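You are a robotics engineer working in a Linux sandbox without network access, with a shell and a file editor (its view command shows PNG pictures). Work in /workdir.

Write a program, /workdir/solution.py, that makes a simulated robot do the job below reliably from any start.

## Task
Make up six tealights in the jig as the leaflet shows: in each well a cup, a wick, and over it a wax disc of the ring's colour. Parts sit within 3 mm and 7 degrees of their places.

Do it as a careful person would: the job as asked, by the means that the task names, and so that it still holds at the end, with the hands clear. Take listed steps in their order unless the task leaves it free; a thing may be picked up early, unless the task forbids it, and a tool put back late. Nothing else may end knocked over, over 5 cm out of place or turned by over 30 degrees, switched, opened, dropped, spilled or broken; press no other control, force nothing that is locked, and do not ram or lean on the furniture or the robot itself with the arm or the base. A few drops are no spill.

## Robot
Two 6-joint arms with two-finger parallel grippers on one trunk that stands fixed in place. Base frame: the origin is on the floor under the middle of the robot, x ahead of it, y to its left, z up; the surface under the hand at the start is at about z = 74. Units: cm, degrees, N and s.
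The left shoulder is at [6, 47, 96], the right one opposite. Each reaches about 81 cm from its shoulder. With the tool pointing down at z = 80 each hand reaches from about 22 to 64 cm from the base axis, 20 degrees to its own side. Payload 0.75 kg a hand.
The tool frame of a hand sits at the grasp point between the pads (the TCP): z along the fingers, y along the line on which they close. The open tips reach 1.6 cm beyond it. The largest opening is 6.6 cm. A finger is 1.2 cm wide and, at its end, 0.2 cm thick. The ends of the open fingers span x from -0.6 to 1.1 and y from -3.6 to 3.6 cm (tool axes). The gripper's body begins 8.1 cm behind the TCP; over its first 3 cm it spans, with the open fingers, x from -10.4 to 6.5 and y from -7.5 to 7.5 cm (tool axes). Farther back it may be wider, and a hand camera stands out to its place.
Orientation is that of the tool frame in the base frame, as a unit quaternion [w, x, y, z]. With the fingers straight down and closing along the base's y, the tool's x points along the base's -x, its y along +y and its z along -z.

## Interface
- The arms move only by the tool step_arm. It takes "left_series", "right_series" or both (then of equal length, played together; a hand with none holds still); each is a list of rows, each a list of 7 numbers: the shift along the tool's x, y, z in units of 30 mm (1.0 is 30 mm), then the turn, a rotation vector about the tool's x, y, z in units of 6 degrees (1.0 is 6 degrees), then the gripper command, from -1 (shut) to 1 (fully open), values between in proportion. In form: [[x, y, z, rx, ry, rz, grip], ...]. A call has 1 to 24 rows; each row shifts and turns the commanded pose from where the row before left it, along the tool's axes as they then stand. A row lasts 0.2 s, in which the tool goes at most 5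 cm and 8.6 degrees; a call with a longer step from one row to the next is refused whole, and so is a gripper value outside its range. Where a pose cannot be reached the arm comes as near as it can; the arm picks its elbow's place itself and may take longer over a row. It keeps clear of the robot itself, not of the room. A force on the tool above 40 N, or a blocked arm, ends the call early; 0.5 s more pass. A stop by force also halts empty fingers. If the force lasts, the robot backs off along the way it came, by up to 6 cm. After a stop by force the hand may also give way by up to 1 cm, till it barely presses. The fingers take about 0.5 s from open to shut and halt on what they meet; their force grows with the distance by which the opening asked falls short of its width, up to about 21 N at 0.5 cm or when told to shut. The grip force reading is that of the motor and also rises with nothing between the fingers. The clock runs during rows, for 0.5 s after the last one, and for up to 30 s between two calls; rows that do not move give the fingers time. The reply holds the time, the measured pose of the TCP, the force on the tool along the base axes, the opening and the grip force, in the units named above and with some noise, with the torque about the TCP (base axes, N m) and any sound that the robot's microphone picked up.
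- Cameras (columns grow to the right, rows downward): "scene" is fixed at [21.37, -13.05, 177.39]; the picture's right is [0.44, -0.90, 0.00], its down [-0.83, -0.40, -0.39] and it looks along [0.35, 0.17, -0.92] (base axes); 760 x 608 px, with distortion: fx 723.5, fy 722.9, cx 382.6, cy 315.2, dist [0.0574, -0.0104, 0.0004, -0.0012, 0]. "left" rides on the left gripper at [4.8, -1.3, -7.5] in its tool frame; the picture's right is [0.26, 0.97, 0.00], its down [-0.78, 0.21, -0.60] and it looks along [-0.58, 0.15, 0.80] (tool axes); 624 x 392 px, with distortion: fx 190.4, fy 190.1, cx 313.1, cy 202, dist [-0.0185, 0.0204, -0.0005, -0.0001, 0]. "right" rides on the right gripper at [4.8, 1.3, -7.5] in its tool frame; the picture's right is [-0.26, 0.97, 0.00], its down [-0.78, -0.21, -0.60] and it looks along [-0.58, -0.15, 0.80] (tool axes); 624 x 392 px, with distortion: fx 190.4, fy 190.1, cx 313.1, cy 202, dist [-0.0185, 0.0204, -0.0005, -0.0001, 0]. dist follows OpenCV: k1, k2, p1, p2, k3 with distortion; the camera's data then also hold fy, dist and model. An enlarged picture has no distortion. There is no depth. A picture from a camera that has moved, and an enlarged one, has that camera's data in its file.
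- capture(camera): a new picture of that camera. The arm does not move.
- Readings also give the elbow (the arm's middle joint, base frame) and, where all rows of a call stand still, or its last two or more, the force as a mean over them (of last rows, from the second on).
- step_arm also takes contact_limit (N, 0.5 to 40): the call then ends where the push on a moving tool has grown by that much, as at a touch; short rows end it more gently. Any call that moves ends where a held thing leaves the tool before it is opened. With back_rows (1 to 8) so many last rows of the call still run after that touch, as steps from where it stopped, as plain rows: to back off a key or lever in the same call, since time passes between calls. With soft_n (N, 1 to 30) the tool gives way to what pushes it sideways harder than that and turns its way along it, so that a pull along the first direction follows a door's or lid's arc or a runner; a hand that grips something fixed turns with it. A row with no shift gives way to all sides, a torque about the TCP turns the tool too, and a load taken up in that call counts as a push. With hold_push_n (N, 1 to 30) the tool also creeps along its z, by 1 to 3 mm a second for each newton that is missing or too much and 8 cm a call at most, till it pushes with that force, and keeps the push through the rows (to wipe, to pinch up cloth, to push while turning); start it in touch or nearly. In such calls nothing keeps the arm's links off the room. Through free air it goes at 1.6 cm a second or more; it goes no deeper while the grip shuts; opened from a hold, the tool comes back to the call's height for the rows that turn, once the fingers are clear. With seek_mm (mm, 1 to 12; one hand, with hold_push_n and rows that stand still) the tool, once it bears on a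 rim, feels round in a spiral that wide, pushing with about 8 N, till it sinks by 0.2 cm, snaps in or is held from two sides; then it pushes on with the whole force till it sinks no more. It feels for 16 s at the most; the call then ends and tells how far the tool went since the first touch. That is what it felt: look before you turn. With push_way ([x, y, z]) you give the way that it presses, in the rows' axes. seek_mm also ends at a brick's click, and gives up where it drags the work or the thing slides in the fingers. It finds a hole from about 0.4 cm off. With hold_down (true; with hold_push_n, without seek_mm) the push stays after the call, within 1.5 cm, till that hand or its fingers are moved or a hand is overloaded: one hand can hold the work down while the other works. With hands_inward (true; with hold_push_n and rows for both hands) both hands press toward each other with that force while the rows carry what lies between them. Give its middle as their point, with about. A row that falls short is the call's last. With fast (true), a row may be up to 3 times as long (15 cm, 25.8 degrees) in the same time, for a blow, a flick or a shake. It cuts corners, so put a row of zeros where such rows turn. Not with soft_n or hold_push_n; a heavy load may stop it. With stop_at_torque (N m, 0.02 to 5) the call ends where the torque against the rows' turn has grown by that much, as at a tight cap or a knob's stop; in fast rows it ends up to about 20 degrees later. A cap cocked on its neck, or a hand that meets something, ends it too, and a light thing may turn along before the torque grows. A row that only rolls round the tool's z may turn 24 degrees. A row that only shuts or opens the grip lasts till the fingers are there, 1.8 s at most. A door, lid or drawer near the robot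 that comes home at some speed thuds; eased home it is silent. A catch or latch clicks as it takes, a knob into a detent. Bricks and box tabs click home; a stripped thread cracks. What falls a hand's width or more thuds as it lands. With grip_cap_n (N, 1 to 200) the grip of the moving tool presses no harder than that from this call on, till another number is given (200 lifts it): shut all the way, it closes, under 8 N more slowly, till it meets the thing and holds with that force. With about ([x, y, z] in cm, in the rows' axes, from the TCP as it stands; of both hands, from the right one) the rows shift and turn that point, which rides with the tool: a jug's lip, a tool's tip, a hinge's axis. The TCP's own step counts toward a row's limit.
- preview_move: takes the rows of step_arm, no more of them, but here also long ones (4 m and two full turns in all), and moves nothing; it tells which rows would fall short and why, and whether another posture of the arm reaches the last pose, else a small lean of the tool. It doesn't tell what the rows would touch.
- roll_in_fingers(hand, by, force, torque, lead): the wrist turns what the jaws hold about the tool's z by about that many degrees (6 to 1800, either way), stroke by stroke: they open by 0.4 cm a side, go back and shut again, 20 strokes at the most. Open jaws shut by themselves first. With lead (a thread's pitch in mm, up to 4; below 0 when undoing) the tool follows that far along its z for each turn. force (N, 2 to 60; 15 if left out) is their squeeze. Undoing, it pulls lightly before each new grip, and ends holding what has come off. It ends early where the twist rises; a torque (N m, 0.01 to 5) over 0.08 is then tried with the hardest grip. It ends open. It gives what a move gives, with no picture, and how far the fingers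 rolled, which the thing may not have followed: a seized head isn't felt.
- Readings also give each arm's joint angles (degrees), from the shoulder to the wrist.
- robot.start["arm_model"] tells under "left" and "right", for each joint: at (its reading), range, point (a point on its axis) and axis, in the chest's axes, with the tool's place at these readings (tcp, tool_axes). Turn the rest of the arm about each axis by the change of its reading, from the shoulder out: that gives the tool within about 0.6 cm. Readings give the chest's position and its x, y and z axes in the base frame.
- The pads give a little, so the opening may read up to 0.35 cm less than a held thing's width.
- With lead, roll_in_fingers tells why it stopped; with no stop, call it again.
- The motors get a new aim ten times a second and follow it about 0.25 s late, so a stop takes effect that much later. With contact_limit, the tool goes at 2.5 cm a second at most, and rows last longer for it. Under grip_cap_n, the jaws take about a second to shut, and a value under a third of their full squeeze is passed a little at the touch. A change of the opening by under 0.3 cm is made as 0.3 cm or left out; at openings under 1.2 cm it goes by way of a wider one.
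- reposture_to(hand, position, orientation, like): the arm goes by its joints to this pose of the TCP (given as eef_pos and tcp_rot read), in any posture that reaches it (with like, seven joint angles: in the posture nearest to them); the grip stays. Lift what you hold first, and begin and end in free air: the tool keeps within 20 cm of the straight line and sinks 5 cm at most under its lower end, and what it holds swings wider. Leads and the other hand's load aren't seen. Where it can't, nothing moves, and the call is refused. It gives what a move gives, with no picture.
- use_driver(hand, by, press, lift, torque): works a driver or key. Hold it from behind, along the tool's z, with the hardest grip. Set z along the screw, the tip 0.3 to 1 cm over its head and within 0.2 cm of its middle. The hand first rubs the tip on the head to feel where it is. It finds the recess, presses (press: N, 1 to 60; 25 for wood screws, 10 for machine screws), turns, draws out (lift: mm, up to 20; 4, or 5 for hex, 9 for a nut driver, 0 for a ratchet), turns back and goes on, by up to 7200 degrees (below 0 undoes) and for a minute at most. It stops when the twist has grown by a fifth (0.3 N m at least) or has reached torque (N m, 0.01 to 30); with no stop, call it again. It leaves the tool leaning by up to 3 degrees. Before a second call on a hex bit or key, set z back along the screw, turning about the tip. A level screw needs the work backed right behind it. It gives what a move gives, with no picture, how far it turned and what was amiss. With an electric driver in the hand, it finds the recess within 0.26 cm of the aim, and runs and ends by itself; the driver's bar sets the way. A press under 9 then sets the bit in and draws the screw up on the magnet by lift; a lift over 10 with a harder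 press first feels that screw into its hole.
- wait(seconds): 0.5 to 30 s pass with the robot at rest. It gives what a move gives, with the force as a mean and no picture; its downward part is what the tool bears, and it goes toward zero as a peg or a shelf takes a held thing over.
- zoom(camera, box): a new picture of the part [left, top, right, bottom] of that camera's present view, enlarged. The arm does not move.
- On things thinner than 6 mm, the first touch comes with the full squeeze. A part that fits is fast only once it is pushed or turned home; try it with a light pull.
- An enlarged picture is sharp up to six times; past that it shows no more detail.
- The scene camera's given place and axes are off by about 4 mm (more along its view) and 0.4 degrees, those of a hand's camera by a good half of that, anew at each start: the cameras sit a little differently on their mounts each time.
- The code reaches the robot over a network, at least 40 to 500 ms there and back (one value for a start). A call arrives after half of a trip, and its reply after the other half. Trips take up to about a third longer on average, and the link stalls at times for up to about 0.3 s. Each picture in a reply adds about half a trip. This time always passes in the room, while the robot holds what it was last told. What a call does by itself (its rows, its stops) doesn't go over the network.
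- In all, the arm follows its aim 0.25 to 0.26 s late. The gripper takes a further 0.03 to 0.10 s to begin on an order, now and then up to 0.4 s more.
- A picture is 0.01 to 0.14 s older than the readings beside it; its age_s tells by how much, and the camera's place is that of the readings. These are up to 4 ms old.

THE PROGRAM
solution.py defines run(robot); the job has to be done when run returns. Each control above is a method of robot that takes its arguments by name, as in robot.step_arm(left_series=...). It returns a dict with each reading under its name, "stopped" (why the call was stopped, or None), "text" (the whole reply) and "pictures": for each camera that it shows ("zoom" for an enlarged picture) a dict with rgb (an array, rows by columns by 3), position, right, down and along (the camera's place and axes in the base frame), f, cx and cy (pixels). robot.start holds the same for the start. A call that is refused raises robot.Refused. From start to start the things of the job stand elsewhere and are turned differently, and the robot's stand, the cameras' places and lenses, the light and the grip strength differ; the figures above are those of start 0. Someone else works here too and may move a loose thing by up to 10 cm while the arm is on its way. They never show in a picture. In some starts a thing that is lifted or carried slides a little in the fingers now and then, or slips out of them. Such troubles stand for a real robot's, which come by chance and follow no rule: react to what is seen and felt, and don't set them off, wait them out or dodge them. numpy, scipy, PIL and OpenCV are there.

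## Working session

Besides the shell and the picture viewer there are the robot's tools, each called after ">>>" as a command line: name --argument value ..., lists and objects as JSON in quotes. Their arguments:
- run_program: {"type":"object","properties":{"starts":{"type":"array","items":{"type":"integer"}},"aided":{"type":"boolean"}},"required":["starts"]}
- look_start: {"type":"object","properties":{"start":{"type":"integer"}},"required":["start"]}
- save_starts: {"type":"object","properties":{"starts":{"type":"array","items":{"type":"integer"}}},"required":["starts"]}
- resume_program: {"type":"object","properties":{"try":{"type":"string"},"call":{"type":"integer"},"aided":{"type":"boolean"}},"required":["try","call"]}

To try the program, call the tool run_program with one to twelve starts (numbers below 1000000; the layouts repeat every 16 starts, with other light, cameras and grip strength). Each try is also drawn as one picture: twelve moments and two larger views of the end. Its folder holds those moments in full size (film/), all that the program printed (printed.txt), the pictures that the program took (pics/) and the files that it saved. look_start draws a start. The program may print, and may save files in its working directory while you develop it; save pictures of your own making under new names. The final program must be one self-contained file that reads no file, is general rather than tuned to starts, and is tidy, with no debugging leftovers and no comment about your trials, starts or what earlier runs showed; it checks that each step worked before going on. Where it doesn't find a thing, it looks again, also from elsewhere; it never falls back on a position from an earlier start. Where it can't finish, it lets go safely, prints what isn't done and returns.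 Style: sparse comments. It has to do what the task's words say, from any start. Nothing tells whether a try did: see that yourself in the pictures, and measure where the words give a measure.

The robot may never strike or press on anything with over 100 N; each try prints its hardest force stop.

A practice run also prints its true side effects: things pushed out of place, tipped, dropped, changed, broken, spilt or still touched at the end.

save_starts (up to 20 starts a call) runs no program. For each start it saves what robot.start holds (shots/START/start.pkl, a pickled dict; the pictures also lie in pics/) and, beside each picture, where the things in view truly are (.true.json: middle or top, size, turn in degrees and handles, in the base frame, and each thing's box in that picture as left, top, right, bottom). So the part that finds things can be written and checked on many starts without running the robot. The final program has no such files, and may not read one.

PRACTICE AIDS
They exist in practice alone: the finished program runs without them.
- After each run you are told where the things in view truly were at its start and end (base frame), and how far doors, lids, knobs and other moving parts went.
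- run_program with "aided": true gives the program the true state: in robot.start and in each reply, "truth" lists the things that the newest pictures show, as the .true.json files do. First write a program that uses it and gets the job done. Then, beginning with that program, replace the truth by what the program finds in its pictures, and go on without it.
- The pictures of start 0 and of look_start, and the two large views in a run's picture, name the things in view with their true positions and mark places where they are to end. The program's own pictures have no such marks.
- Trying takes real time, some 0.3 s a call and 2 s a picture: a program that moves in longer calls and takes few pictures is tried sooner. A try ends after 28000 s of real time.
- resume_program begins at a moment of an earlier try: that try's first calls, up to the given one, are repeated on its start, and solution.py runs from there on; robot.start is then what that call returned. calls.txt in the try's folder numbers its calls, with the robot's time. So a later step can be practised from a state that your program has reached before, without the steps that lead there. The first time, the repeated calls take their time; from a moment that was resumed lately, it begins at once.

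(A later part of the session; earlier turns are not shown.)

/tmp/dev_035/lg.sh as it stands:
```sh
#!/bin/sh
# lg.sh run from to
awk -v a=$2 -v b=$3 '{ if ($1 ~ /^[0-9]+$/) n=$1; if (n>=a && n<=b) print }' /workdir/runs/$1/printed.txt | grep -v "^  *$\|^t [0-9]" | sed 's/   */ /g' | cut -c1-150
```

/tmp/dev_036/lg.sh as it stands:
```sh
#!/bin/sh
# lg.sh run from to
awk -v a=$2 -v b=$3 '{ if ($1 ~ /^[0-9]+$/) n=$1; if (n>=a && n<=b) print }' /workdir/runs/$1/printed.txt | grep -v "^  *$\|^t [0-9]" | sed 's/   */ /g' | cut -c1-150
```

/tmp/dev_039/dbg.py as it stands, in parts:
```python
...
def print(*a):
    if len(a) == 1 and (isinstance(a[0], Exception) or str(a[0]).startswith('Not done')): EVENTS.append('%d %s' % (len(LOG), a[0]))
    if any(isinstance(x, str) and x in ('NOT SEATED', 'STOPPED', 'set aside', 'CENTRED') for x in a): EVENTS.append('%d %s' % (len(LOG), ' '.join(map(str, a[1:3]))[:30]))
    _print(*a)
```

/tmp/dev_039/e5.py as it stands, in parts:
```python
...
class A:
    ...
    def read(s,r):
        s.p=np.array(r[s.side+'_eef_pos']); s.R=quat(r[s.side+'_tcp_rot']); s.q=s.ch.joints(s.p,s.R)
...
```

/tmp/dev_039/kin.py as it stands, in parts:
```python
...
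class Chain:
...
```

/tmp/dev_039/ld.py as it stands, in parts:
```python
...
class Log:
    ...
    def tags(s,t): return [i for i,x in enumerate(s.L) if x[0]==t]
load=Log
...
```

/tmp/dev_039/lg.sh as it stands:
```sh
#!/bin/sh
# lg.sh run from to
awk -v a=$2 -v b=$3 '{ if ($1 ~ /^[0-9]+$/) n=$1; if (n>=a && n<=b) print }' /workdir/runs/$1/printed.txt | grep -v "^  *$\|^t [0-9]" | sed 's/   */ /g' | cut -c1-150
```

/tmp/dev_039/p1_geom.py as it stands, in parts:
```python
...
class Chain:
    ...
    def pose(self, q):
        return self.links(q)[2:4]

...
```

View /tmp/a.png

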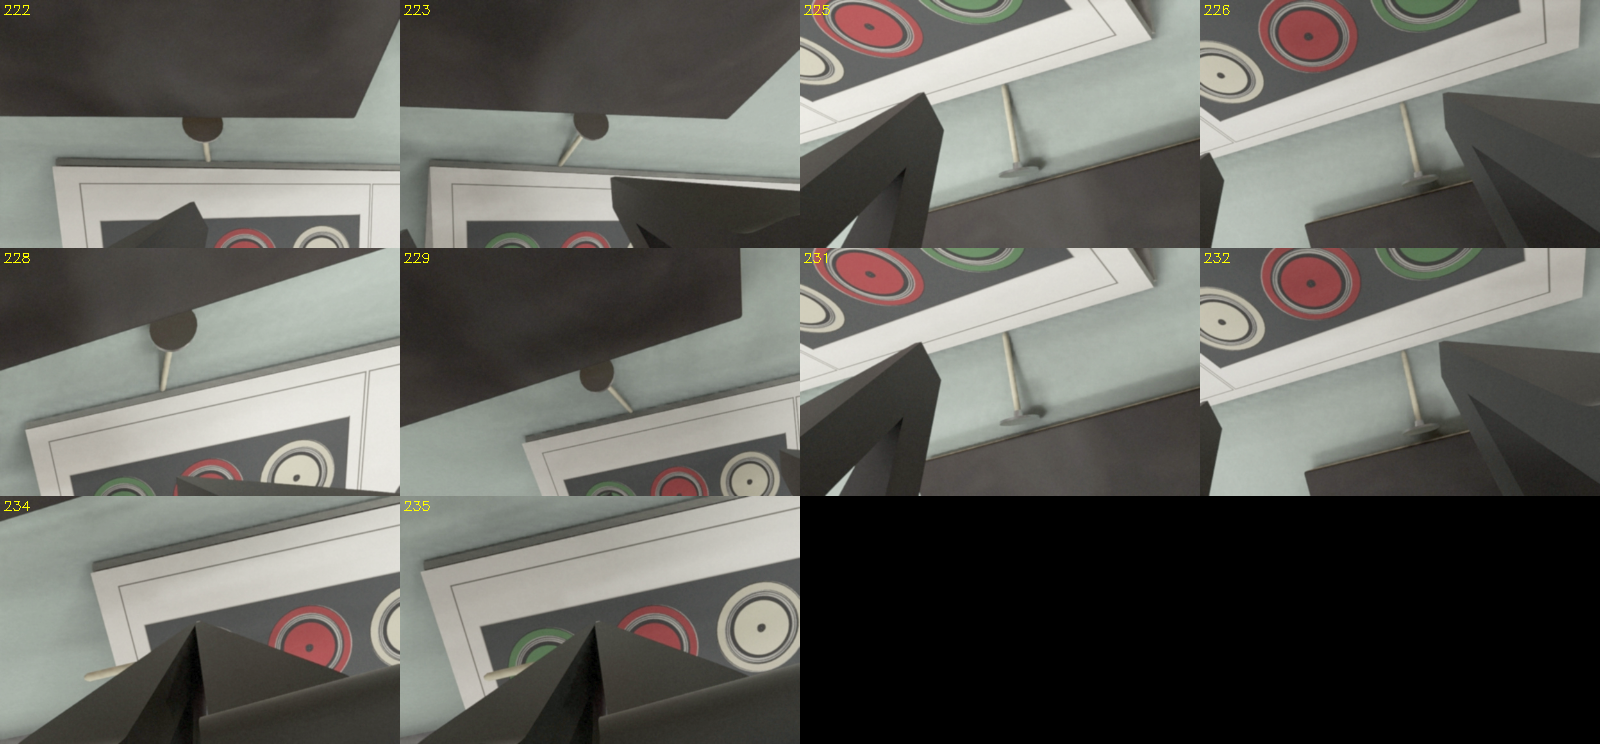

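```bash
cd /workdir && for r in 69 57 45 58 47 60 54 67 46 52; do echo == $r; grep stroke runs/041_start$r/printed.txt | sed 's/   */ /g' | cut -c1-120; done; cat dev/p2_arm.py
```

```text
== 69
 27 101 stroke [37.72 3.92 76.2 ] [-0.96 0.29] 6.00 True from [46.53 0.7 76.2 ] 5.60
 28 121 stroke [33.08 -0.42 76.21] [-0.96 0.29] 5.25 True from [41.24 2.94 76.21] 5.69
 29 139 stroke [35.9 5.83 76.2 ] [-0.76 -0.65] 5.25 True from [37.16 3.84 76.2 ] -4.56
 426 2128 stroke [25.47 7.26 76.25] [ 0.31 -0.95] 4.50 False from [33.61 0.33 76.25] -0.19
 427 2148 stroke [25.55 -5.57 76.22] [0.87 0.49] 6.00 False from [35.27 -2.16 76.22] 11.62
 428 2166 stroke [29.16 -2.79 76.22] [0.87 0.5 ] 5.25 False from [39.15 -0.71 76.22] 11.77
 429 2183 stroke [33.05 5.09 76.2 ] [ 0.99 -0.17] 2.25 False from [43.93 1.08 76.2 ] 8.18
 430 2204 stroke [33.31 4.95 76.21] [0.99 0.14] 2.25 False from [44.2 0.96 76.21] 8.27
 431 2226 stroke [33.45 4.9 76.21] [0.99 0.15] 2.25 False from [44.34 0.91 76.21] 8.34
 432 2246 stroke [33.85 4.79 76.22] [0.99 0.14] 1.50 False from [44.72 0.73 76.22] 7.94
== 57
 27 95 stroke [44.31 -2.31 76.2 ] [-0.99 0.14] 6.00 True from [49.56 -3.06 76.2 ] 81.89
 28 111 stroke [38.47 -2.49 76.23] [-0.97 -0.25] 5.25 True from [43.68 -2.45 76.23] 81.96
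 29 129 stroke [45.97 -8.46 76.25] [-0.93 0.38] 6.00 False from [39.37 -3.91 76.25] 85.94
 30 145 stroke [36.16 -1.65 76.25] [-0.83 0.56] 2.25 True from [34.59 -2.12 76.25] 78.62
 370 1663 stroke [26.64 2.23 76.23] [ 0.98 -0.18] 6.00 False from [33.07 -1. 76.23] 79.79
 371 1680 stroke [30. -1.51 76.21] [ 0.93 -0.37] 6.00 False from [37.17 -2.19 76.21] 68.08
 372 1697 stroke [34.84 -5.6 76.19] [1. 0.] 6.00 False from [42.66 -3.83 76.19] 72.15
 373 1713 stroke [40.18 -5.12 76.19] [ 0.81 -0.58] 2.25 False from [47.98 -3.3 76.19] 72.53
 374 1731 stroke [40.14 -5.13 76.18] [ 0.82 -0.58] 2.25 False from [47.95 -3.3 76.18] 72.60
 375 1749 stroke [40.16 -5.12 76.2 ] [ 0.82 -0.58] 3.00 False from [47.97 -3.29 76.2 ] 72.60
== 45
 27 96 stroke [42.3 0.75 76.2 ] [-0.99 -0.13] 6.00 True from [51.5 2.53 76.2 ] -14.74
 28 112 stroke [36.57 0.58 76.24] [-1. -0.09] 6.00 True from [45.84 1.98 76.24] -17.11
 29 130 stroke [31.38 0.26 76.19] [-1. -0.08] 6.00 True from [40.67 1.49 76.19] -18.18
 321 1334 stroke [25.51 4.73 76.25] [ 0.79 -0.61] 5.25 False from [35.11 1.29 76.25] -19.69
 322 1352 stroke [26.89 -3.62 76.23] [1. 0.06] 6.00 False from [38.14 -0.8 76.23] -14.32
 323 1370 stroke [31.96 -4.08 76.24] [0.97 0.25] 6.00 False from [42.4 -0.59 76.24] -3.59
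 324 1386 stroke [37.36 2.98 76.21] [0.93 0.36] 5.25 False from [47.68 0.72 76.21] 2.80
 325 1401 stroke [43.29 -5.05 76.17] [0.41 0.91] 1.50 False from [52.13 0.96 76.17] -6.03
 326 1418 stroke [61.05 6.99 76.19] [-0.42 -0.91] 1.50 False from [52.14 1.1 76.19] -6.73
 327 1436 stroke [48.56 -6.12 76.18] [0.5 0.87] 3.00 False from [51.99 0.21 76.18] -11.92
 328 1453 stroke [61.05 7.58 76.22] [-0.55 -0.83] 3.00 False from [53.3 2.57 76.22] -15.54
 329 1466 stroke [47.86 10.63 76.2 ] [-0.65 -0.76] 0.75 False from [52.74 1.13 76.2 ] -22.60
 330 1482 stroke [50.1 -5.28 76.2 ] [0.65 0.76] 1.50 False from [52.73 1.1 76.2 ] -22.38
 331 1495 stroke [48.28 11.29 76.15] [-0.65 -0.76] 0.75 False from [53.17 1.78 76.15] -22.57
 332 1508 stroke [48.28 11.3 76.16] [-0.65 -0.76] 0.75 False from [53.17 1.8 76.16] -22.55
 333 1522 stroke [48.27 11.31 76.18] [-0.65 -0.76] 0.75 False from [53.17 1.81 76.18] -22.51
 334 1535 stroke [48.23 11.31 76.2 ] [-0.65 -0.76] 0.75 False from [53.16 1.83 76.2 ] -22.28
 335 1548 stroke [48.25 11.3 76.17] [-0.65 -0.76] 0.75 False from [53.17 1.81 76.17] -22.39
 336 1561 stroke [48.25 11.3 76.16] [-0.65 -0.76] 0.75 False from [53.18 1.81 76.16] -22.34
 337 1574 stroke [48.23 11.28 76.19] [-0.65 -0.76] 0.75 False from [53.17 1.8 76.19] -22.22
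 338 1587 stroke [48.19 11.27 76.24] [-0.64 -0.76] 0.75 False from [53.15 1.8 76.24] -22.13
== 58
 27 106 stroke [49.27 -4.11 76.2 ] [-0.94 0.33] 6.00 True from [57.92 -7.72 76.2 ] 3.00
 28 126 stroke [43.84 -2.92 76.21] [-0.96 0.29] 6.00 True from [52.65 -6.14 76.21] 5.65
 29 144 stroke [38.22 -2.63 76.21] [-0.99 -0.13] 6.00 True from [47.18 -4.76 76.21] 7.66
 30 164 stroke [33.29 -2.83 76.19] [-0.86 0.51] 6.00 True from [42.23 -5.4 76.19] 14.42
 31 182 stroke [36.6 -5.01 76.18] [-0.81 0.59] 5.25 True from [37.7 -2.93 76.18] 8.97
 316 1515 stroke [25.77 6.68 76.22] [ 0.36 -0.93] 5.25 False from [34.29 0.22 76.22] 3.07
 317 1534 stroke [25.37 -1.68 76.24] [0.96 0.29] 6.00 False from [36.33 -2.69 76.24] 16.84
 318 1552 stroke [29.5 1.2 76.21] [ 0.98 -0.22] 6.00 False from [40.04 -1.97 76.21] 5.32
 319 1571 stroke [34.7 -0.53 76.22] [ 0.95 -0.3 ] 6.00 False from [44.93 -3.19 76.22] 0.57
 320 1589 stroke [40.44 -0.02 76.16] [ 0.94 -0.34] 6.00 False from [50.49 -4.52 76.16] -2.06
 321 1608 stroke [45.26 -7.62 76.13] [ 0.89 -0.45] 3.00 False from [55.76 -6.41 76.13] -8.56
 322 1629 stroke [45.58 -7.66 76.16] [ 0.9 -0.44] 3.00 False from [56.07 -6.35 76.16] -8.01
 323 1649 stroke [49.96 1.36 76.18] [ 0.2 -0.98] 2.25 False from [57.31 -6.4 76.18] -6.34
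== 47
 28 96 stroke [40.07 3.71 76.2 ] [-0.85 -0.53] 6.00 True from [47.75 9.09 76.2 ] 9.32
 29 114 stroke [47.99 9.76 76.2 ] [-0.87 -0.49] 6.00 True from [43.56 6.7 76.2 ] 6.58
 30 132 stroke [47.63 9.85 76.21] [-0.87 -0.49] 6.00 False from [38.45 3.78 76.21] 11.36
 371 1589 stroke [25.54 -6.94 76.19] [0.81 0.59] 6.00 False from [33.54 1.47 76.19] 18.01
 372 1606 stroke [27.56 2.36 76.24] [0.93 0.36] 6.00 False from [37.57 4.76 76.24] 21.20
 373 1624 stroke [33.4 2.72 76.19] [0.77 0.64] 6.00 False from [42.87 6.5 76.19] 21.77
 374 1637 stroke [50.99 17.72 76.21] [ 0.59 -0.8 ] 1.50 False from [47.37 9.24 76.21] 18.49
== 60
 27 85 stroke [39.22 7.71 76.2 ] [-0.97 0.23] 6.00 True from [48.2 5.03 76.2 ] 9.10
 28 103 stroke [35.13 1.58 76.22] [-0.85 -0.52] 6.00 True from [42.84 6.92 76.22] 8.98
 29 120 stroke [42.77 6.9 76.21] [-0.87 -0.5 ] 6.00 True from [38.38 3.79 76.21] 7.29
 371 1441 stroke [25.87 6.39 76.2 ] [ 0.47 -0.88] 3.00 False from [33.1 0.66 76.2 ] 10.08
 372 1459 stroke [25.36 -6.73 76.19] [0.82 0.57] 6.00 False from [34.31 -1.12 76.19] 16.98
 373 1476 stroke [28.23 -2.08 76.22] [0.95 0.3 ] 6.00 False from [37.96 0.97 76.22] 17.42
 374 1494 stroke [33.28 -1.08 76.22] [0.78 0.62] 6.00 False from [42.82 2.52 76.22] 20.67
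== 54
 27 101 stroke [49.8 -3.96 76.2 ] [-0.96 0.29] 6.00 True from [58.98 -3.26 76.2 ] -16.61
 28 121 stroke [44.38 -3.09 76.2 ] [-1. 0.02] 6.00 True from [53.74 -2.71 76.2 ] -23.37
 29 140 stroke [38.81 -3.39 76.21] [-1. 0.02] 5.25 True from [48.18 -3.04 76.21] -23.57
 30 160 stroke [33.87 -3.34 76.2 ] [-0.92 0.39] 6.00 True from [43.07 -3.61 76.2 ] -22.71
 31 178 stroke [46.97 -7.45 76.17] [-0.67 0.74] 5.25 False from [38.14 -2.34 76.17] -30.04
 343 1708 stroke [25.3 3.89 76.21] [ 0.89 -0.45] 6.00 False from [35.02 0.51 76.21] -26.92
 344 1727 stroke [29.09 0.51 76.16] [ 0.99 -0.14] 6.00 False from [39.47 -1.48 76.16] -26.02
 345 1746 stroke [33.88 -0.9 76.17] [ 0.98 -0.17] 6.00 False from [44.83 -2.03 76.17] -27.99
 346 1764 stroke [39.65 -1.3 76.16] [ 0.89 -0.46] 6.00 False from [50.61 -2.33 76.16] -27.46
 347 1783 stroke [44.29 -5.17 76.15] [ 0.93 -0.36] 3.00 False from [55.79 -3.69 76.15] -21.11
== 67
 27 106 stroke [48.05 -7.58 76.2 ] [-1. 0.01] 6.00 True from [56.69 -4.37 76.2 ] -0.62
 28 125 stroke [43.62 -0.8 76.22] [-0.99 0.14] 6.00 True from [51.66 -5.29 76.22] -8.17
 29 144 stroke [37.87 -0.36 76.22] [-1. 0.05] 6.00 True from [46.3 -4.08 76.22] -2.78
 30 164 stroke [32.58 -6.06 76.2 ] [-0.94 0.34] 6.00 True from [40.9 -3.16 76.2 ] 2.55
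 31 181 stroke [28.28 2.63 76.22] [-0.87 0.5 ] 3.00 True from [36.12 -2.51 76.22] -7.57
 375 1865 stroke [26.89 -6.8 76.23] [0.44 0.9 ] 4.50 False from [33.93 -0.84 76.23] -8.15
 376 1885 stroke [25.79 7.23 76.2 ] [ 0.93 -0.37] 6.00 False from [34.74 2.14 76.2 ] -21.89
 377 1904 stroke [29.06 3.43 76.22] [ 0.91 -0.41] 6.00 False from [38.93 0.51 76.22] -24.19
 378 1923 stroke [34. -0.07 76.19] [ 0.92 -0.4 ] 6.00 False from [44.45 -1.62 76.19] -23.59
 379 1942 stroke [39.41 -2.16 76.2 ] [ 0.78 -0.63] 5.25 False from [49.92 -3.19 76.2 ] -20.75
 380 1960 stroke [42.14 -7.36 76.21] [ 0.85 -0.53] 4.50 False from [53.38 -4.53 76.21] -14.33
== 46
 27 105 stroke [40.4 3.11 76.2 ] [-1. 0.08] 6.00 True from [49.23 5.74 76.2 ] -4.38
 28 124 stroke [35.11 2.66 76.19] [-0.83 -0.56] 5.25 True from [43.87 5.78 76.19] -10.86
 29 146 stroke [31.5 -0.43 76.17] [-0.78 -0.63] 6.00 True from [39.97 3.4 76.17] -6.12
 30 163 stroke [27.89 -1.79 76.15] [-0.7 0.72] 3.00 True from [35.93 -0.03 76.15] -0.89
 323 1650 stroke [27.06 -4.4 76.25] [0.46 0.89] 6.00 False from [34.25 1.38 76.25] -9.64
 324 1669 stroke [26.05 4.17 76.23] [ 0.99 -0.12] 6.00 False from [37.63 4.9 76.23] -24.82
 325 1689 stroke [30.91 1.72 76.21] [1. 0.08] 6.00 False from [42.12 4.71 76.21] -13.45
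 326 1709 stroke [36.87 5.61 76.22] [ 1. -0.05] 2.25 False from [47.06 5.13 76.22] -2.68
== 52
 27 111 stroke [37.68 1.38 76.2 ] [-1. 0.02] 6.00 True from [46.2 -2.13 76.2 ] -1.38
 28 132 stroke [32.44 -4.58 76.19] [-0.95 0.32] 6.00 True from [40.69 -1.45 76.19] 4.08
 29 150 stroke [40.02 -3.9 76.18] [-0.87 0.48] 2.25 True from [35.58 -0.84 76.18] -6.48
 526 2785 stroke [26.73 -5.77 76.2 ] [0.43 0.9 ] 3.00 False from [33.72 0.25 76.2 ] -7.68
 527 2806 stroke [25.46 6.07 76.21] [ 0.84 -0.55] 6.00 False from [34.94 2.08 76.21] -15.10
 528 2826 stroke [29.1 1.08 76.21] [ 0.84 -0.54] 6.00 False from [39.31 -0.21 76.21] -14.87


# ---------------------------------------------------------------- arms

# Cross-sections of a finger in the tool frame, from its tip back.
FINGER = np.array([[[x, y, z] for x in xs for y in ys] for z, xs, ys in (
    (1.6, (-0.6, 0.75), (0, 0.25)), (-4, (-1.7, 1.9), (0.2, 2.8)), (-7, (-2.3, 3), (0.3, 3)))])
OPEN = 6.6


def past_fingers(view, p, R, width):
    for side, piece in product((-1, 1), (FINGER[:2], FINGER[1:])):
        view = view.without(p + (piece.reshape(-1, 3) + [0, width / 2, 0]) * [1, side, 1] @ R.T, 0.06)
    return replace(view, tool=(p, R))


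class Stopped(Exception):
    """A move ended early."""


class Arm:
    """One arm, with a fitted model of where its hand truly is and of the friction in its joints."""

    PRIOR = np.r_[rad([2.5] * 6 + [0.1, 2, 2, 2, 2, 0.1]), [0.5] * 3, rad([0.3] * 3), [0.2] * 3, rad([0.3] * 3)]
    LAG = rad([[-0.17, -0.74, -0.1, -0.13, -0.3, -0.15], [0.17, 0.16, 0.56, 0.13, 0.15, 0.15]])
    LAG_PER_CM = rad([[0, 0.021, 0, 0.08, 0.04, 0], [0, 0.051, 0, 0.08, 0.04, 0]])

    def __init__(self, robot, side):
        self.robot, self.side, self.outward = robot, side, 1 if side == 'left' else -1
        self.chain = Chain(robot.start['arm_model'][side], np.round(robot.start['chest position'], 1))
        self.fault, self.sightings = np.zeros(24), []
        self.extra_lag, self.way = np.zeros((2, 6)), np.zeros(6, int)
        self.read(robot.start)
        self.lose_step()
        self.opening, self.lens = OPEN, robot.start['pictures'][side]
        p, R = self.chain.pose(self.q)
        self.mount = R.T @ (self.lens['position'] - p), R.T @ camera_axes(self.lens)
        self.sight = past_fingers(View.of(self.lens, *self.mount), np.zeros(3), np.eye(3), OPEN)

    def read(self, reply):
        R = Rotation.from_quat(np.roll(reply[self.side + '_tcp_rot'], -1)).as_matrix()
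        self.q = self.chain.joints(np.array(reply[self.side + '_eef_pos']), R)
        self.width, self.posture = reply[self.side + '_width'], list(reply[self.side + '_joint angles'])
        return reply

    def pose(self, q=None, fault=None):
        """The true pose of the tool: joint offsets, sag under the hand's weight and a shift of the base."""
        q, x = self.q if q is None else q, self.fault if fault is None else fault
        p, R = self.chain.pose(q + x[:6] - x[6:12] * self.chain.levers(q, 13)[..., 2, :] / 30)
        base = turn(x[15:18])
        return (p - self.chain.shoulder) @ base.T + self.chain.shoulder + x[12:15], base @ R

    def camera(self, q=None, fault=None):
        x = self.fault if fault is None else fault
        p, R = self.pose(q, x)
        return p + R @ (self.mount[0] + x[18:21]), R @ turn(x[21:24]) @ self.mount[1]

    def solve(self, p, R):
        """The readings at which the tool truly has this pose."""
        q = goal = self.chain.joints(p, R)
        for _ in range(4):
            q = q + wrap(goal - self.chain.joints(*self.pose(q)))
        return q

    def reaches(self, points, R):
        return self.chain.margin(self.solve(points, np.tile(R, (len(points), 1, 1)))) > -2

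    def within_reach(self, p, R):
        """The point, drawn toward the shoulder as far as it takes to reach it."""
        points = p + np.arange(20)[:, None] * unit((self.chain.shoulder - p) * [1, 1, 0])
        return points[np.argmax(self.reaches(points, R))]

    def calibrate(self):
        q, position, axes = (np.array(column) for column in zip(*self.sightings))

        def misfit(x):
            p, R = self.camera(q, x)
            spin = rotvec(R @ np.swapaxes(axes, 1, 2))
            shift = p - position + np.cross(spin, 12 * axes[..., 2])
            return np.r_[shift.ravel() / 0.03, spin.ravel() / rad(0.08), x / self.PRIOR]

        self.fault = least_squares(misfit, self.fault, x_scale=self.PRIOR, loss='soft_l1', f_scale=2).x

    def look(self, points=None):
        """A hand-camera picture, enlarged on the given points."""
        box = frame(self.lens, *self.camera(), points)
        picture = self.robot.zoom(camera=self.side, box=box)['pictures']['zoom']
        R = camera_axes(picture) @ self.mount[1].T
        self.q = self.chain.joints(picture['position'] - R @ self.mount[0], R)
        return past_fingers(View.of(picture, *self.camera()), *self.pose(), self.width)

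    def lag(self, q):
        """How far each joint trails its command, going down and going up."""
        return self.LAG + self.LAG_PER_CM * self.chain.levers(q, 13)[2] + self.extra_lag

    def lose_step(self):
        self.aim, self.command, self.sent, self.in_step = self.q, self.q, self.chain.pose(self.q), False

    def sync(self):
        """Make the robot's commanded pose equal to the one kept here. Only for free air."""
        command = self.q + self.lag(self.q).mean(0)
        p, R = self.chain.pose(command)
        orientation = np.roll(Rotation.from_matrix(R).as_quat(), 1)
        try:
            self.read(self.robot.reposture_to(hand=self.side, position=p.tolist(), orientation=orientation.tolist(),
                                              like=self.posture))
        except self.robot.Refused:
            return
        self.aim, self.command, self.sent, self.in_step = self.q, command, (p, R), True

    def send(self, commands, **options):
        rows, (p, R) = [], self.sent
        for command in commands:
            there, turned = self.chain.pose(command)
            angle = max(norm(rotvec(R.T @ turned)), *abs(command - self.command))
            count = int(max(norm(there - p) / 4.6, deg(angle) / 8)) + 1
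            for there, turned in zip(*self.chain.pose(np.linspace(self.command, command, count + 1)[1:])):
                shift, spin = np.round(R.T @ (there - p), 2), np.round(deg(rotvec(R.T @ turned)), 2)
                rows.append([*shift / 3, *spin / 6, self.opening / 3.3 - 1])
                p, R = p + R @ shift, R @ turn(rad(spin))
            self.command, self.sent = command, (p, R)
        for batch in np.array_split(np.array(rows), (len(rows) + 23) // 24):
            reply = self.read(self.robot.step_arm(**{self.side + '_series': batch.tolist()}, **options))
            if reply['stopped'] or 'out of reach' in reply['text']:
                self.lose_step()
                raise Stopped(reply['stopped'] or f'the {self.side} hand fell short')

    def follow(self, path, learn=True, **options):
        """Run through joint readings, leading each moving joint by its friction."""
        commands, start = [], self.q
        for q in path:
            moving, lag = abs(q - self.aim) > 1e-5, self.lag(q)
            self.way = np.where(moving, q > self.aim, self.way)
            lead = np.where(moving, lag[self.way, range(6)], lag.mean(0))
            if not commands:
                commands.append(self.aim + 0.7 * lead + 0.3 * lag.mean(0))
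            commands.append(q + lead)
            self.aim = q
        self.send(commands + commands[-1:], **options)
        if learn:
            moved = moving & ((self.q - start) * (2 * self.way - 1) > rad(0.5))
            self.extra_lag[self.way, range(6)] += 0.25 * moved * np.clip(self.aim - self.q, -0.008, 0.008)

    def move(self, points, R, step=2.0, **options):
        """Go straight to each point in turn."""
        path, (p0, R0) = [], self.pose(self.aim)
        for p in np.reshape(points, (-1, 3)):
            spin = rotvec(R @ R0.T)
            share = eased(max(norm(p - p0) / step, deg(norm(spin)) / (2.5 * step)))
            path.extend(self.solve(p0 + share * (p - p0), turn(share * spin) @ R0))
            p0, R0 = p, R
        self.follow(path, **options)

    def raised(self, q, height):
        """The joint angles with the shoulder lifted till the TCP is at least that high."""
        for _ in range(2):
            lift = np.maximum(height - self.pose(q)[0][..., 2], 0) / self.chain.levers(q, 0)[..., 2, 1]
            q = q + lift[..., None] * np.eye(6)[1]
        return q

    def sweep(self, stops, step=3.5):
        """Turn the joints evenly from stop to stop, without letting the tool dip."""
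        if not self.in_step:
            self.sync()
        path, start = [], self.aim
        for stop in stops:
            p, R = self.pose(np.linspace(start, stop, 20))
            length = norm(np.diff(p, axis=0), axis=1).sum()
            spin = deg(norm(rotvec(R[1:] @ np.swapaxes(R[:-1], 1, 2)), axis=1)).sum()
            share = eased(max(length / step, spin / (2 * step)))
            q = self.raised(start + share * (stop - start), p[0, 2] + share[:, 0] * (p[-1, 2] - p[0, 2]))
            path.extend(self.raised(q, self.pose(q)[0][:, 2] + 2 * np.maximum(0.3 - self.chain.clearance(q), 0)))
            start = stop
        self.follow(path)

    def travel(self, p, R, height=84.0):
        """Rise to the height, swing round and come down on the pose."""
        ends = self.aim, self.solve(p, R)
        self.sweep([self.raised(q, height) for q in ends if self.pose(q)[0][2] < height - 0.3] + [ends[1]])

    def settle(self, p, sideways, upward, tries, point=np.zeros(3), keep_pressing=False):
        """Nudge the joints till a point of the tool is at p. The shoulder sticks badly on its way up."""
        tolerance, push = np.array([sideways, sideways, upward]), np.zeros((2, 6))
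        masks = [np.r_[mask, 0] for mask in np.ndindex(2, 2, 2, 2, 2) if 0 < sum(mask) < 4]
        for attempt in range(tries + 1):
            tcp, R = self.pose()
            miss, self.aim = (p - tcp - R @ point) / tolerance, self.q
            last = attempt == tries or max(norm(miss[:2]), abs(miss[2])) < 1
            if attempt == tries and norm(miss * tolerance) > 0.15 and not keep_pressing:
                self.send([self.q + self.lag(self.q).mean(0)])
            if norm(miss * tolerance) > (1.5 if not last else 0.6 if keep_pressing else 0.2 + norm(tolerance)):
                raise Stopped(f'the {self.side} hand is held up')
            if last:
                return
            J = self.chain.levers(self.q, -point[2]) / tolerance[:, None]
            steps = [np.clip(mask * np.linalg.lstsq(J * mask, miss, rcond=None)[0], -0.035, 0.035) for mask in masks]
            step = min(steps, key=lambda s: norm(J @ s - miss) + 0.25 * np.count_nonzero(s) + 1.5 * (s[1] > 0)
                       + 0.5 * deg(norm(s)))
            way, lag, self.aim = (step > 0).astype(int), self.lag(self.q), self.q + step
            self.send([self.aim + np.where(step, (lag + push)[way, range(6)], lag.mean(0))] * 2)
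            short = (step != 0) * (self.aim - self.q)
            push[way, range(6)] += 0.6 * short + rad(0.04) * np.sign(step) * (short * step > 0.7 * step ** 2)
            push = np.clip(push, -0.012, 0.012)

    def fingers(self, opening, force=200):
        self.opening = opening
        self.send([self.command] * 2, grip_cap_n=force)

    def park(self):
        self.travel(*self.pose(self.chain.station(-self.outward * 66, 22, 98)), 88)
        self.sync()

    def come_round(self):
        """From far out to the side, fold in close to the base before swinging past the furniture there."""
        if self.outward * self.q[0] > rad(45):
            for bearing, radius, roll in ((90, 35, -90), (90, 11, -90), (0, 11, -90), (-20, 27, 0)):
                self.sweep([self.chain.station(self.outward * bearing, radius, 107, self.outward * roll)], 2.5)


def eased(count):
    """Shares of a way for about so many rows, slower at both ends."""
    t = np.linspace(0, 1, int(count * 1.25) + 3)[1:, None]
    return t - 0.6 * np.sin(2 * np.pi * t) / (2 * np.pi)
```

```bash
cd /workdir && cat > /tmp/v2.py <<'E'
exec(open('/workdir/dev/ld.py').read())
run=sys.argv[1]; idx=list(map(int,sys.argv[2:]))
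L=load(run)
st=pickle.load(open('/workdir/shots/%d/start.pkl'%(int(run.split('start')[1])%16),'rb'))
S=L.L[L.tags('sends')[0]][1]['s']
ch={s:Chain(st['arm_model'][s],np.round(st['chest position'],1)) for s in ('left','right')}
for i in idx:
    print('--',i)
    for n,side,cnt,aim,cmd,q,lag,f in S:
        if n==i:
            c=ch[side]; p,R=c.pose(q); pa,Ra=c.pose(aim); tip=p+1.6*R[:,2]
            print(side,cnt,'tip',tip,'aim-tip',pa+1.6*Ra[:,2]-tip,'z',R[:,2],'F',f)
E
python3 /tmp/v2.py 041_start57 372 373 374 375; python3 /tmp/v2.py 041_start69 429 430; python3 /tmp/v2.py 041_start45 325 331;  python3 /tmp/v2.py 041_start58 321
```

```text
-- 372
right 8 tip [33.55 -5.23 79.93] aim-tip [-0.12 -0.06 -0.1 ] z [ 0.29  0.1  -0.95] F [1.0, -0.4, 4.1]
right 8 tip [33.29 -5.35 75.54] aim-tip [0.13 0.11 0.31] z [ 0.29  0.09 -0.95] F [-4.6, -6.8, 3.7]
right 23 tip [39.49 -4.41 75.79] aim-tip [ 1.46 -0.82  0.06] z [ 0.28  0.1  -0.96] F [-20.1, -11.9, 7.3]
right 5 tip [40.   -4.32 75.82] aim-tip [ 1.57 -0.91  0.04] z [ 0.28  0.1  -0.95] F [-19.3, -11.9, 8.3]
right 9 tip [39.76 -4.4  80.51] aim-tip [-0.26  0.04 -0.21] z [ 0.3   0.09 -0.95] F [0.7, 0.4, -6.2]
right 8 tip [44.99 -5.58 85.35] aim-tip [ 0.11 -0.1  -0.19] z [ 0.22  0.26 -0.94] F [-0.5, 0.7, -5.8]
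-- 373
right 15 tip [37.41 -2.77 80.17] aim-tip [-0.12 -0.16 -0.04] z [-0.04  0.82 -0.58] F [-0.1, 1.3, 2.9]
right 8 tip [37.29 -2.82 76.2 ] aim-tip [ 0.   -0.11 -0.12] z [-0.05  0.81 -0.59] F [-6.1, -4.9, 4.7]
right 15 tip [40.12 -4.62 76.37] aim-tip [ 0.15 -0.41 -0.29] z [-0.05  0.81 -0.58] F [-8.1, -2.5, 7.3]
right 8 tip [39.76 -4.34 80.88] aim-tip [-0.04  0.    0.04] z [-0.05  0.81 -0.58] F [5.8, 5.1, -8.0]
right 15 tip [47.47 -6.11 85.22] aim-tip [-0.02  0.1  -0.08] z [ 0.22  0.26 -0.94] F [-8.1, -8.2, 0.3]
-- 374
right 15 tip [37.28 -2.82 80.29] aim-tip [-0.02 -0.12 -0.17] z [-0.05  0.81 -0.58] F [0.0, 0.5, 3.9]
right 8 tip [37.26 -2.78 76.15] aim-tip [-0.   -0.17 -0.08] z [-0.04  0.81 -0.58] F [-6.0, -4.2, 4.9]
right 15 tip [40.05 -4.64 76.34] aim-tip [ 0.19 -0.41 -0.26] z [-0.05  0.81 -0.58] F [-8.2, -2.5, 6.4]
right 8 tip [39.87 -4.41 80.87] aim-tip [-0.23  0.05  0.02] z [-0.04  0.81 -0.59] F [7.1, 5.7, -7.5]
right 15 tip [47.4  -6.09 85.24] aim-tip [ 0.02  0.08 -0.1 ] z [ 0.23  0.26 -0.94] F [-9.1, -9.1, 0.7]
-- 375
right 9 tip [39.25 -4.21 79.73] aim-tip [ 0.   -0.01 -0.06] z [ 0.28 -0.05 -0.96] F [-4.9, -8.6, 2.5]
right 8 tip [39.19 -4.14 75.65] aim-tip [ 0.05 -0.04  0.03] z [ 0.28 -0.04 -0.96] F [-0.8, -0.5, 2.8]
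right 17 tip [41.73 -5.83 75.61] aim-tip [ 1.16 -0.91  0.06] z [ 0.27 -0.03 -0.96] F [-12.8, -4.7, 7.3]
right 5 tip [41.81 -5.84 75.6 ] aim-tip [ 1.61 -1.28  0.06] z [ 0.27 -0.03 -0.96] F [-19.6, -9.9, 8.7]
right 9 tip [41.62 -5.76 80.29] aim-tip [-0.21  0.15 -0.21] z [ 0.29 -0.05 -0.96] F [0.3, -0.3, -6.3]
right 9 tip [48.06 -6.13 85.46] aim-tip [-0.2  -0.16 -0.31] z [ 0.23  0.26 -0.94] F [3.2, 3.2, -4.0]
-- 429
left 16 tip [28.46  6.11 79.27] aim-tip [0.   0.02 0.12] z [-0.69 -0.42 -0.59] F [-5.5, 4.4, 3.7]
left 8 tip [28.64  6.16 75.36] aim-tip [-0.17 -0.01  0.05] z [-0.69 -0.42 -0.59] F [-6.8, 5.7, 4.9]
left 15 tip [30.94  5.39 75.63] aim-tip [ 1.14  0.09 -0.23] z [-0.71 -0.4  -0.58] F [-23.8, 16.0, 12.8]
left 9 tip [30.45  5.27 79.9 ] aim-tip [0.02 0.16 0.19] z [-0.69 -0.42 -0.59] F [9.8, -7.4, -6.2]
left 16 tip [43.64  2.98 84.48] aim-tip [ 0.08  0.1  -0.01] z [ 0.2  -0.22 -0.95] F [-5.9, 6.8, 0.1]
-- 430
left 16 tip [30.28  4.48 79.73] aim-tip [-0.04  0.12  0.07] z [-0.18 -0.79 -0.59] F [-1.9, 0.3, 1.6]
left 8 tip [30.39  4.53 75.75] aim-tip [-0.12  0.08  0.09] z [-0.18 -0.78 -0.59] F [-5.9, 3.7, 4.5]
left 15 tip [32.59  4.82 75.93] aim-tip [ 1.28  0.28 -0.1 ] z [-0.22 -0.78 -0.59] F [-19.6, 12.1, 12.2]
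left 4 tip [32.76  4.72 75.98] aim-tip [ 1.56  0.44 -0.15] z [-0.22 -0.78 -0.59] F [-22.0, 12.7, 14.5]
left 9 tip [32.2   4.64 80.29] aim-tip [ 0.11 -0.01  0.16] z [-0.19 -0.78 -0.59] F [5.2, -5.0, -7.3]
left 15 tip [43.79  3.45 84.61] aim-tip [ 0.19 -0.01 -0.12] z [ 0.2  -0.22 -0.96] F [-4.8, 5.6, 0.7]
-- 325
left 12 tip [41.53 -8.05 79.14] aim-tip [-0.02 -0.03 -0.11] z [-0.12 -0.63 -0.76] F [-3.8, 2.7, 3.2]
left 8 tip [41.55 -8.03 75.07] aim-tip [-0.07 -0.05 -0.01] z [-0.12 -0.63 -0.76] F [-9.7, 9.9, 4.9]
left 16 tip [42.01 -6.25 75.52] aim-tip [ 1.05  1.71 -1.65] z [-0.13 -0.65 -0.75] F [6.6, -18.4, -2.2]
left 9 tip [41.82 -6.76 80.09] aim-tip [ 0.05  0.1  -0.14] z [-0.13 -0.63 -0.76] F [4.4, -3.7, -4.5]
left 10 tip [49.78  4.5  84.35] aim-tip [-0.04  0.    0.01] z [ 0.3  -0.26 -0.92] F [11.7, -11.9, -2.6]
-- 331
left 9 tip [48.74 11.65 79.36] aim-tip [ 0.03  0.18 -0.08] z [ 0.22 -0.43 -0.88] F [1.6, -0.3, 3.3]
left 8 tip [48.93 11.73 75.43] aim-tip [-0.18  0.04 -0.1 ] z [ 0.22 -0.43 -0.88] F [-4.7, 2.9, 3.8]
left 12 tip [48.15 11.04 75.19] aim-tip [-0.81 -0.89  0.1 ] z [ 0.22 -0.42 -0.88] F [12.2, -0.7, -6.3]
left 9 tip [48.45 11.36 79.7 ] aim-tip [ 0.03  0.1  -0.05] z [ 0.21 -0.43 -0.88] F [0.1, -0.5, -6.7]
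left 9 tip [50.06  4.01 84.34] aim-tip [-0.04 -0.04 -0.01] z [ 0.3  -0.25 -0.92] F [-6.5, 7.8, 1.0]
-- 321
right 14 tip [42.73 -6.26 79.96] aim-tip [-0.21 -0.18 -0.13] z [ 0.03  0.81 -0.59] F [1.3, 0.7, 2.7]
right 8 tip [42.47 -6.5  75.83] aim-tip [ 0.07  0.03 -0.02] z [ 0.02  0.81 -0.59] F [-7.1, -4.0, 5.5]
right 17 tip [45.05 -7.38 75.97] aim-tip [ 1.44 -0.98 -0.09] z [-0.01  0.81 -0.59] F [-23.2, -7.6, 11.9]
right 5 tip [45.49 -7.4  76.12] aim-tip [ 1.78 -1.32 -0.23] z [-0.02  0.81 -0.58] F [-22.1, -3.8, 11.0]
right 9 tip [45.04 -7.1  80.5 ] aim-tip [ 0.03 -0.11  0.1 ] z [ 0.03  0.81 -0.59] F [8.1, 4.8, -7.0]
right 14 tip [54.58 -9.46 84.88] aim-tip [-0.04 -0.04 -0.01] z [ 0.32  0.27 -0.91] F [-6.8, -6.3, 1.4]
```

```bash
cd /workdir && cat dev/ed.py; sh dev/lg.sh 041_start47 272 310; echo; sh dev/lg.sh 041_start67 125 150; echo; sh dev/lg.sh 041_start57 160 185; echo; sh dev/lg.sh 041_start69 90 120
```

```text
import glob
def _f(f): return glob.glob('/workdir/dev/'+f+'*')[0] if not f.endswith('.py') else '/workdir/dev/'+f
def sub(f, a, b):
    f=_f(f); s=open(f).read(); assert s.count(a)==1,(f,a,s.count(a)); open(f,'w').write(s.replace(a,b))
def cut(f, a, b, new):
    f=_f(f); s=open(f).read(); i=s.index(a); j=s.index(b,i) if b else len(s); open(f,'w').write(s[:i]+new+s[j:])
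 272 1162 ident <rdisc [ 32.65 -15.88 74.05] t0@92 s0.91> hover 0.05
 273 1162 grasp right tilt 0 beta 0 [ 0. -0. 2.1] q [ 50. 46. -92. -5. 44. 5.] room [0.38]
 273 1170 settle [ 0.1 0.7 -0.5] (0.1, 0.06, 6) [-1.8, -3.0, 3.0]
 275 1178 held [0.04 0.04 2.09] beta 1 d [-0.02 0.04 0.04] 1.0 deg s0.83 w 3.38
 280 1189 held [0.02 0.04 2.11] beta 1 d [-0.02 -0. 0.02] 2.4 deg s0.70 w 3.38
 282 1189 jig d [-0.01 -0.01 0.04] 0.03 deg q0.87
 282 1189 NOT SEATED 2 <wick [34.53 -1.51 75.68] t2@-87 s0.24> off [-0.04 0.08 -0. ]
the wick no longer stands in its place
 283 1200 settle [-0.2 -1.9 -0.5] (0.3, 0.08, 4) [-5.6, -7.1, 1.6]
 285 1208 ident <rdisc [ 32.58 -15.81 74.01] t0@90 s0.90> hover 0.01
 286 1208 set aside
 288 1214 survey [33.54 1.49 76.2 ] 18.05 [0, 1, 4] [0, 1, 4]
 291 1221 SEATED 2 <wick [34.57 -1.79 75.65] t0@32 s0.47> off [ 0. -0.12 0. ]
 294 1227 ident <rdisc [ 32.59 -15.82 74.04] t0@27 s0.91> hover 0.04
 295 1227 grasp right tilt 0 beta 0 [ 0. -0. 2.1] q [ 50. 46. -92. -5. 44. 5.] room [0.38]
 295 1241 settle [-0.4 -1. -0.2] (0.1, 0.06, 6) [-3.6, -4.9, -1.4]
 297 1249 held [-0.13 0.04 2.15] beta 1 d [0.03 0.04 0.08] 0.9 deg s0.83 w 3.38
 302 1260 held [-0.14 0.04 2.16] beta 1 d [-0.01 -0. 0.01] 0.7 deg s0.73 w 3.38
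 304 1260 jig d [-0. -0.01 -0.01] -0.01 deg q0.82
 304 1260 SEATED 2 <wick [34.57 -1.77 75.65] t0@-36 s0.56> off [ 0.01 -0.1 0. ]
 305 1265 settle [-0.3 0. -0.7] (0.05, 0.12, 16) [0.9, 2.6, 1.7]
 305 1267 settle [-0.8 -0.8 -0.7] (0.3, 0.5, 3) [1.4, 2.3, 3.8]
 305 1275 settle [-0.3 0.3 0.9] (0.05, 0.12, 12) [2.3, 2.1, 0.0]
 305 1277 settle [ 0.2 -1.1 0.8] (0.12, 0.08, 3) [0.7, 3.4, 2.5]
 307 1284 SEATED 2 <rdisc [34.56 -1.7 75.63] t0@-58 s0.56> off [-0.02 -0.03 -0.11]
 310 1290 ident <gdisc [57.79 -8.29 74.88] t0@127 s0.85> hover -0.02

 126 652 ident <cup [62.03 12.26 74.7 ] t22@-92 s0.66> hover -0.00
 127 652 grasp left tilt 24 beta 37 [1.11 1.8 2.2 ] q [-36. 19. -41. 10. 43. 14.] room [0.58]
 129 659 ident <cup [62.01 12.28 74.74] t22@-91 s0.67> hover 0.04
 130 659 grasp left tilt 24 beta 37 [1.11 1.8 2.2 ] q [-36. 19. -41. 10. 44. 12.] room [0.58]
 130 667 settle [-1. 0. 0.4] (0.1, 0.06, 6) [-13.5, 10.8, 2.0]
 132 676 held [1.24 1.82 2.25] beta 37 d [ 0.15 0.02 -0.02] 0.9 deg s0.57 w 0.15
 135 684 held [1.31 1.83 2.23] beta 39 d [ 0.07 0.01 -0.03] 1.8 deg s0.70 w 0.15
 137 684 jig d [-0. -0.01 0.02] 0.06 deg q0.72
 137 698 settle [-0.1 -0.3 0.4] (0.06, 0.15, 10) [3.5, -8.8, -2.6]
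the left hand is held up
 137 727 settle [ 1.2 -0.7 1.9] (0.3, 0.08, 4) [-3.6, 3.5, 0.4]
 139 736 ident <cup [32.79 15.34 73.91] t0@-46 s0.73> hover -0.09
 140 736 set aside
 142 746 survey [33.97 -0.83 76.2 ] -8.18 [1, 6, 6] [1, 6, 6]
 145 754 ident <cup [32.85 15.38 73.95] t0@-13 s0.63> hover -0.05
 146 754 grasp left tilt 15 beta 15 [ 0.49 -1.8 2.39] q [ -46. 52. -107. -10. 19. 23.] room [0.58]
 148 762 ident <cup [32.83 15.38 73.96] t0@-77 s0.71> hover -0.04
 149 762 grasp left tilt 15 beta 15 [ 0.49 -1.8 2.39] q [ -46. 52. -107. -10. 19. 24.] room [0.58]
 149 776 settle [ 0.4 -0.2 0.5] (0.1, 0.06, 6) [-0.1, -1.7, 0.0]

 160 743 SEATED 5 <wick [30.95 6.06 75.66] t1@16 s0.49> off [ 0.03 -0.02 -0. ]
 163 758 ident <wick [ 59.17 -39.34 74.36] t49@-86 s0.58> hover -0.19
 164 758 grasp right tilt 4 beta 45 [-0.92 -0. 2.71] q [ 5. 29. -56. 6. 61. -92.] room [-0.06]
 166 770 ident <wick [ 59.16 -39.42 74.48] t42@-90 s0.59> hover -0.00
 167 770 grasp right tilt 4 beta 38 [-0.75 -0. 2.41] q [ 5. 29. -57. 6. 60. -88.] room [0.22]
 167 780 settle [ 0.6 0.1 -0.1] (0.1, 0.06, 6) [7.9, 0.2, -0.8]
 169 787 held [-0.57 0. 2.5 ] beta 38 d [0.17 0. 0.1 ] 0.0 deg s0.03 w 0.11
the wick is not in the fingers as it was
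 170 802 settle [ 0.9 -0. 0.2] (0.3, 0.08, 4) [-3.1, -2.2, -1.1]
 172 810 ident <wick [ 32.27 -20.22 73.94] t0@21 s0.70> hover -0.06
 173 810 set aside
 175 817 survey [33.05 -1.01 76.2 ] 79.82 [0, 5, 6] [0, 5, 6]
 178 824 ident <wick [ 32.25 -20.19 73.99] t0@-131 s0.51> hover -0.01
 179 824 grasp right tilt 0 beta 0 [0.1 0. 3.6] q [ 45. 54. -104. 2. 38. 2.] room [1.88]
 179 833 settle [-0.4 -0.2 -0.1] (0.1, 0.06, 6) [-4.2, -4.1, 3.6]
 181 840 held [0.16 0.02 3.66] beta 0 d [0.14 0.02 0.07] 0.1 deg s0.64 w 0.11
 184 846 held [0.17 0.02 3.65] beta 1 d [ 0. 0. -0.] 0.2 deg s0.45 w 0.11

 117 586 survey [33.62 0.37 76.2 ] -0.21 [5, 6, 6] [6, 6, 6]
```

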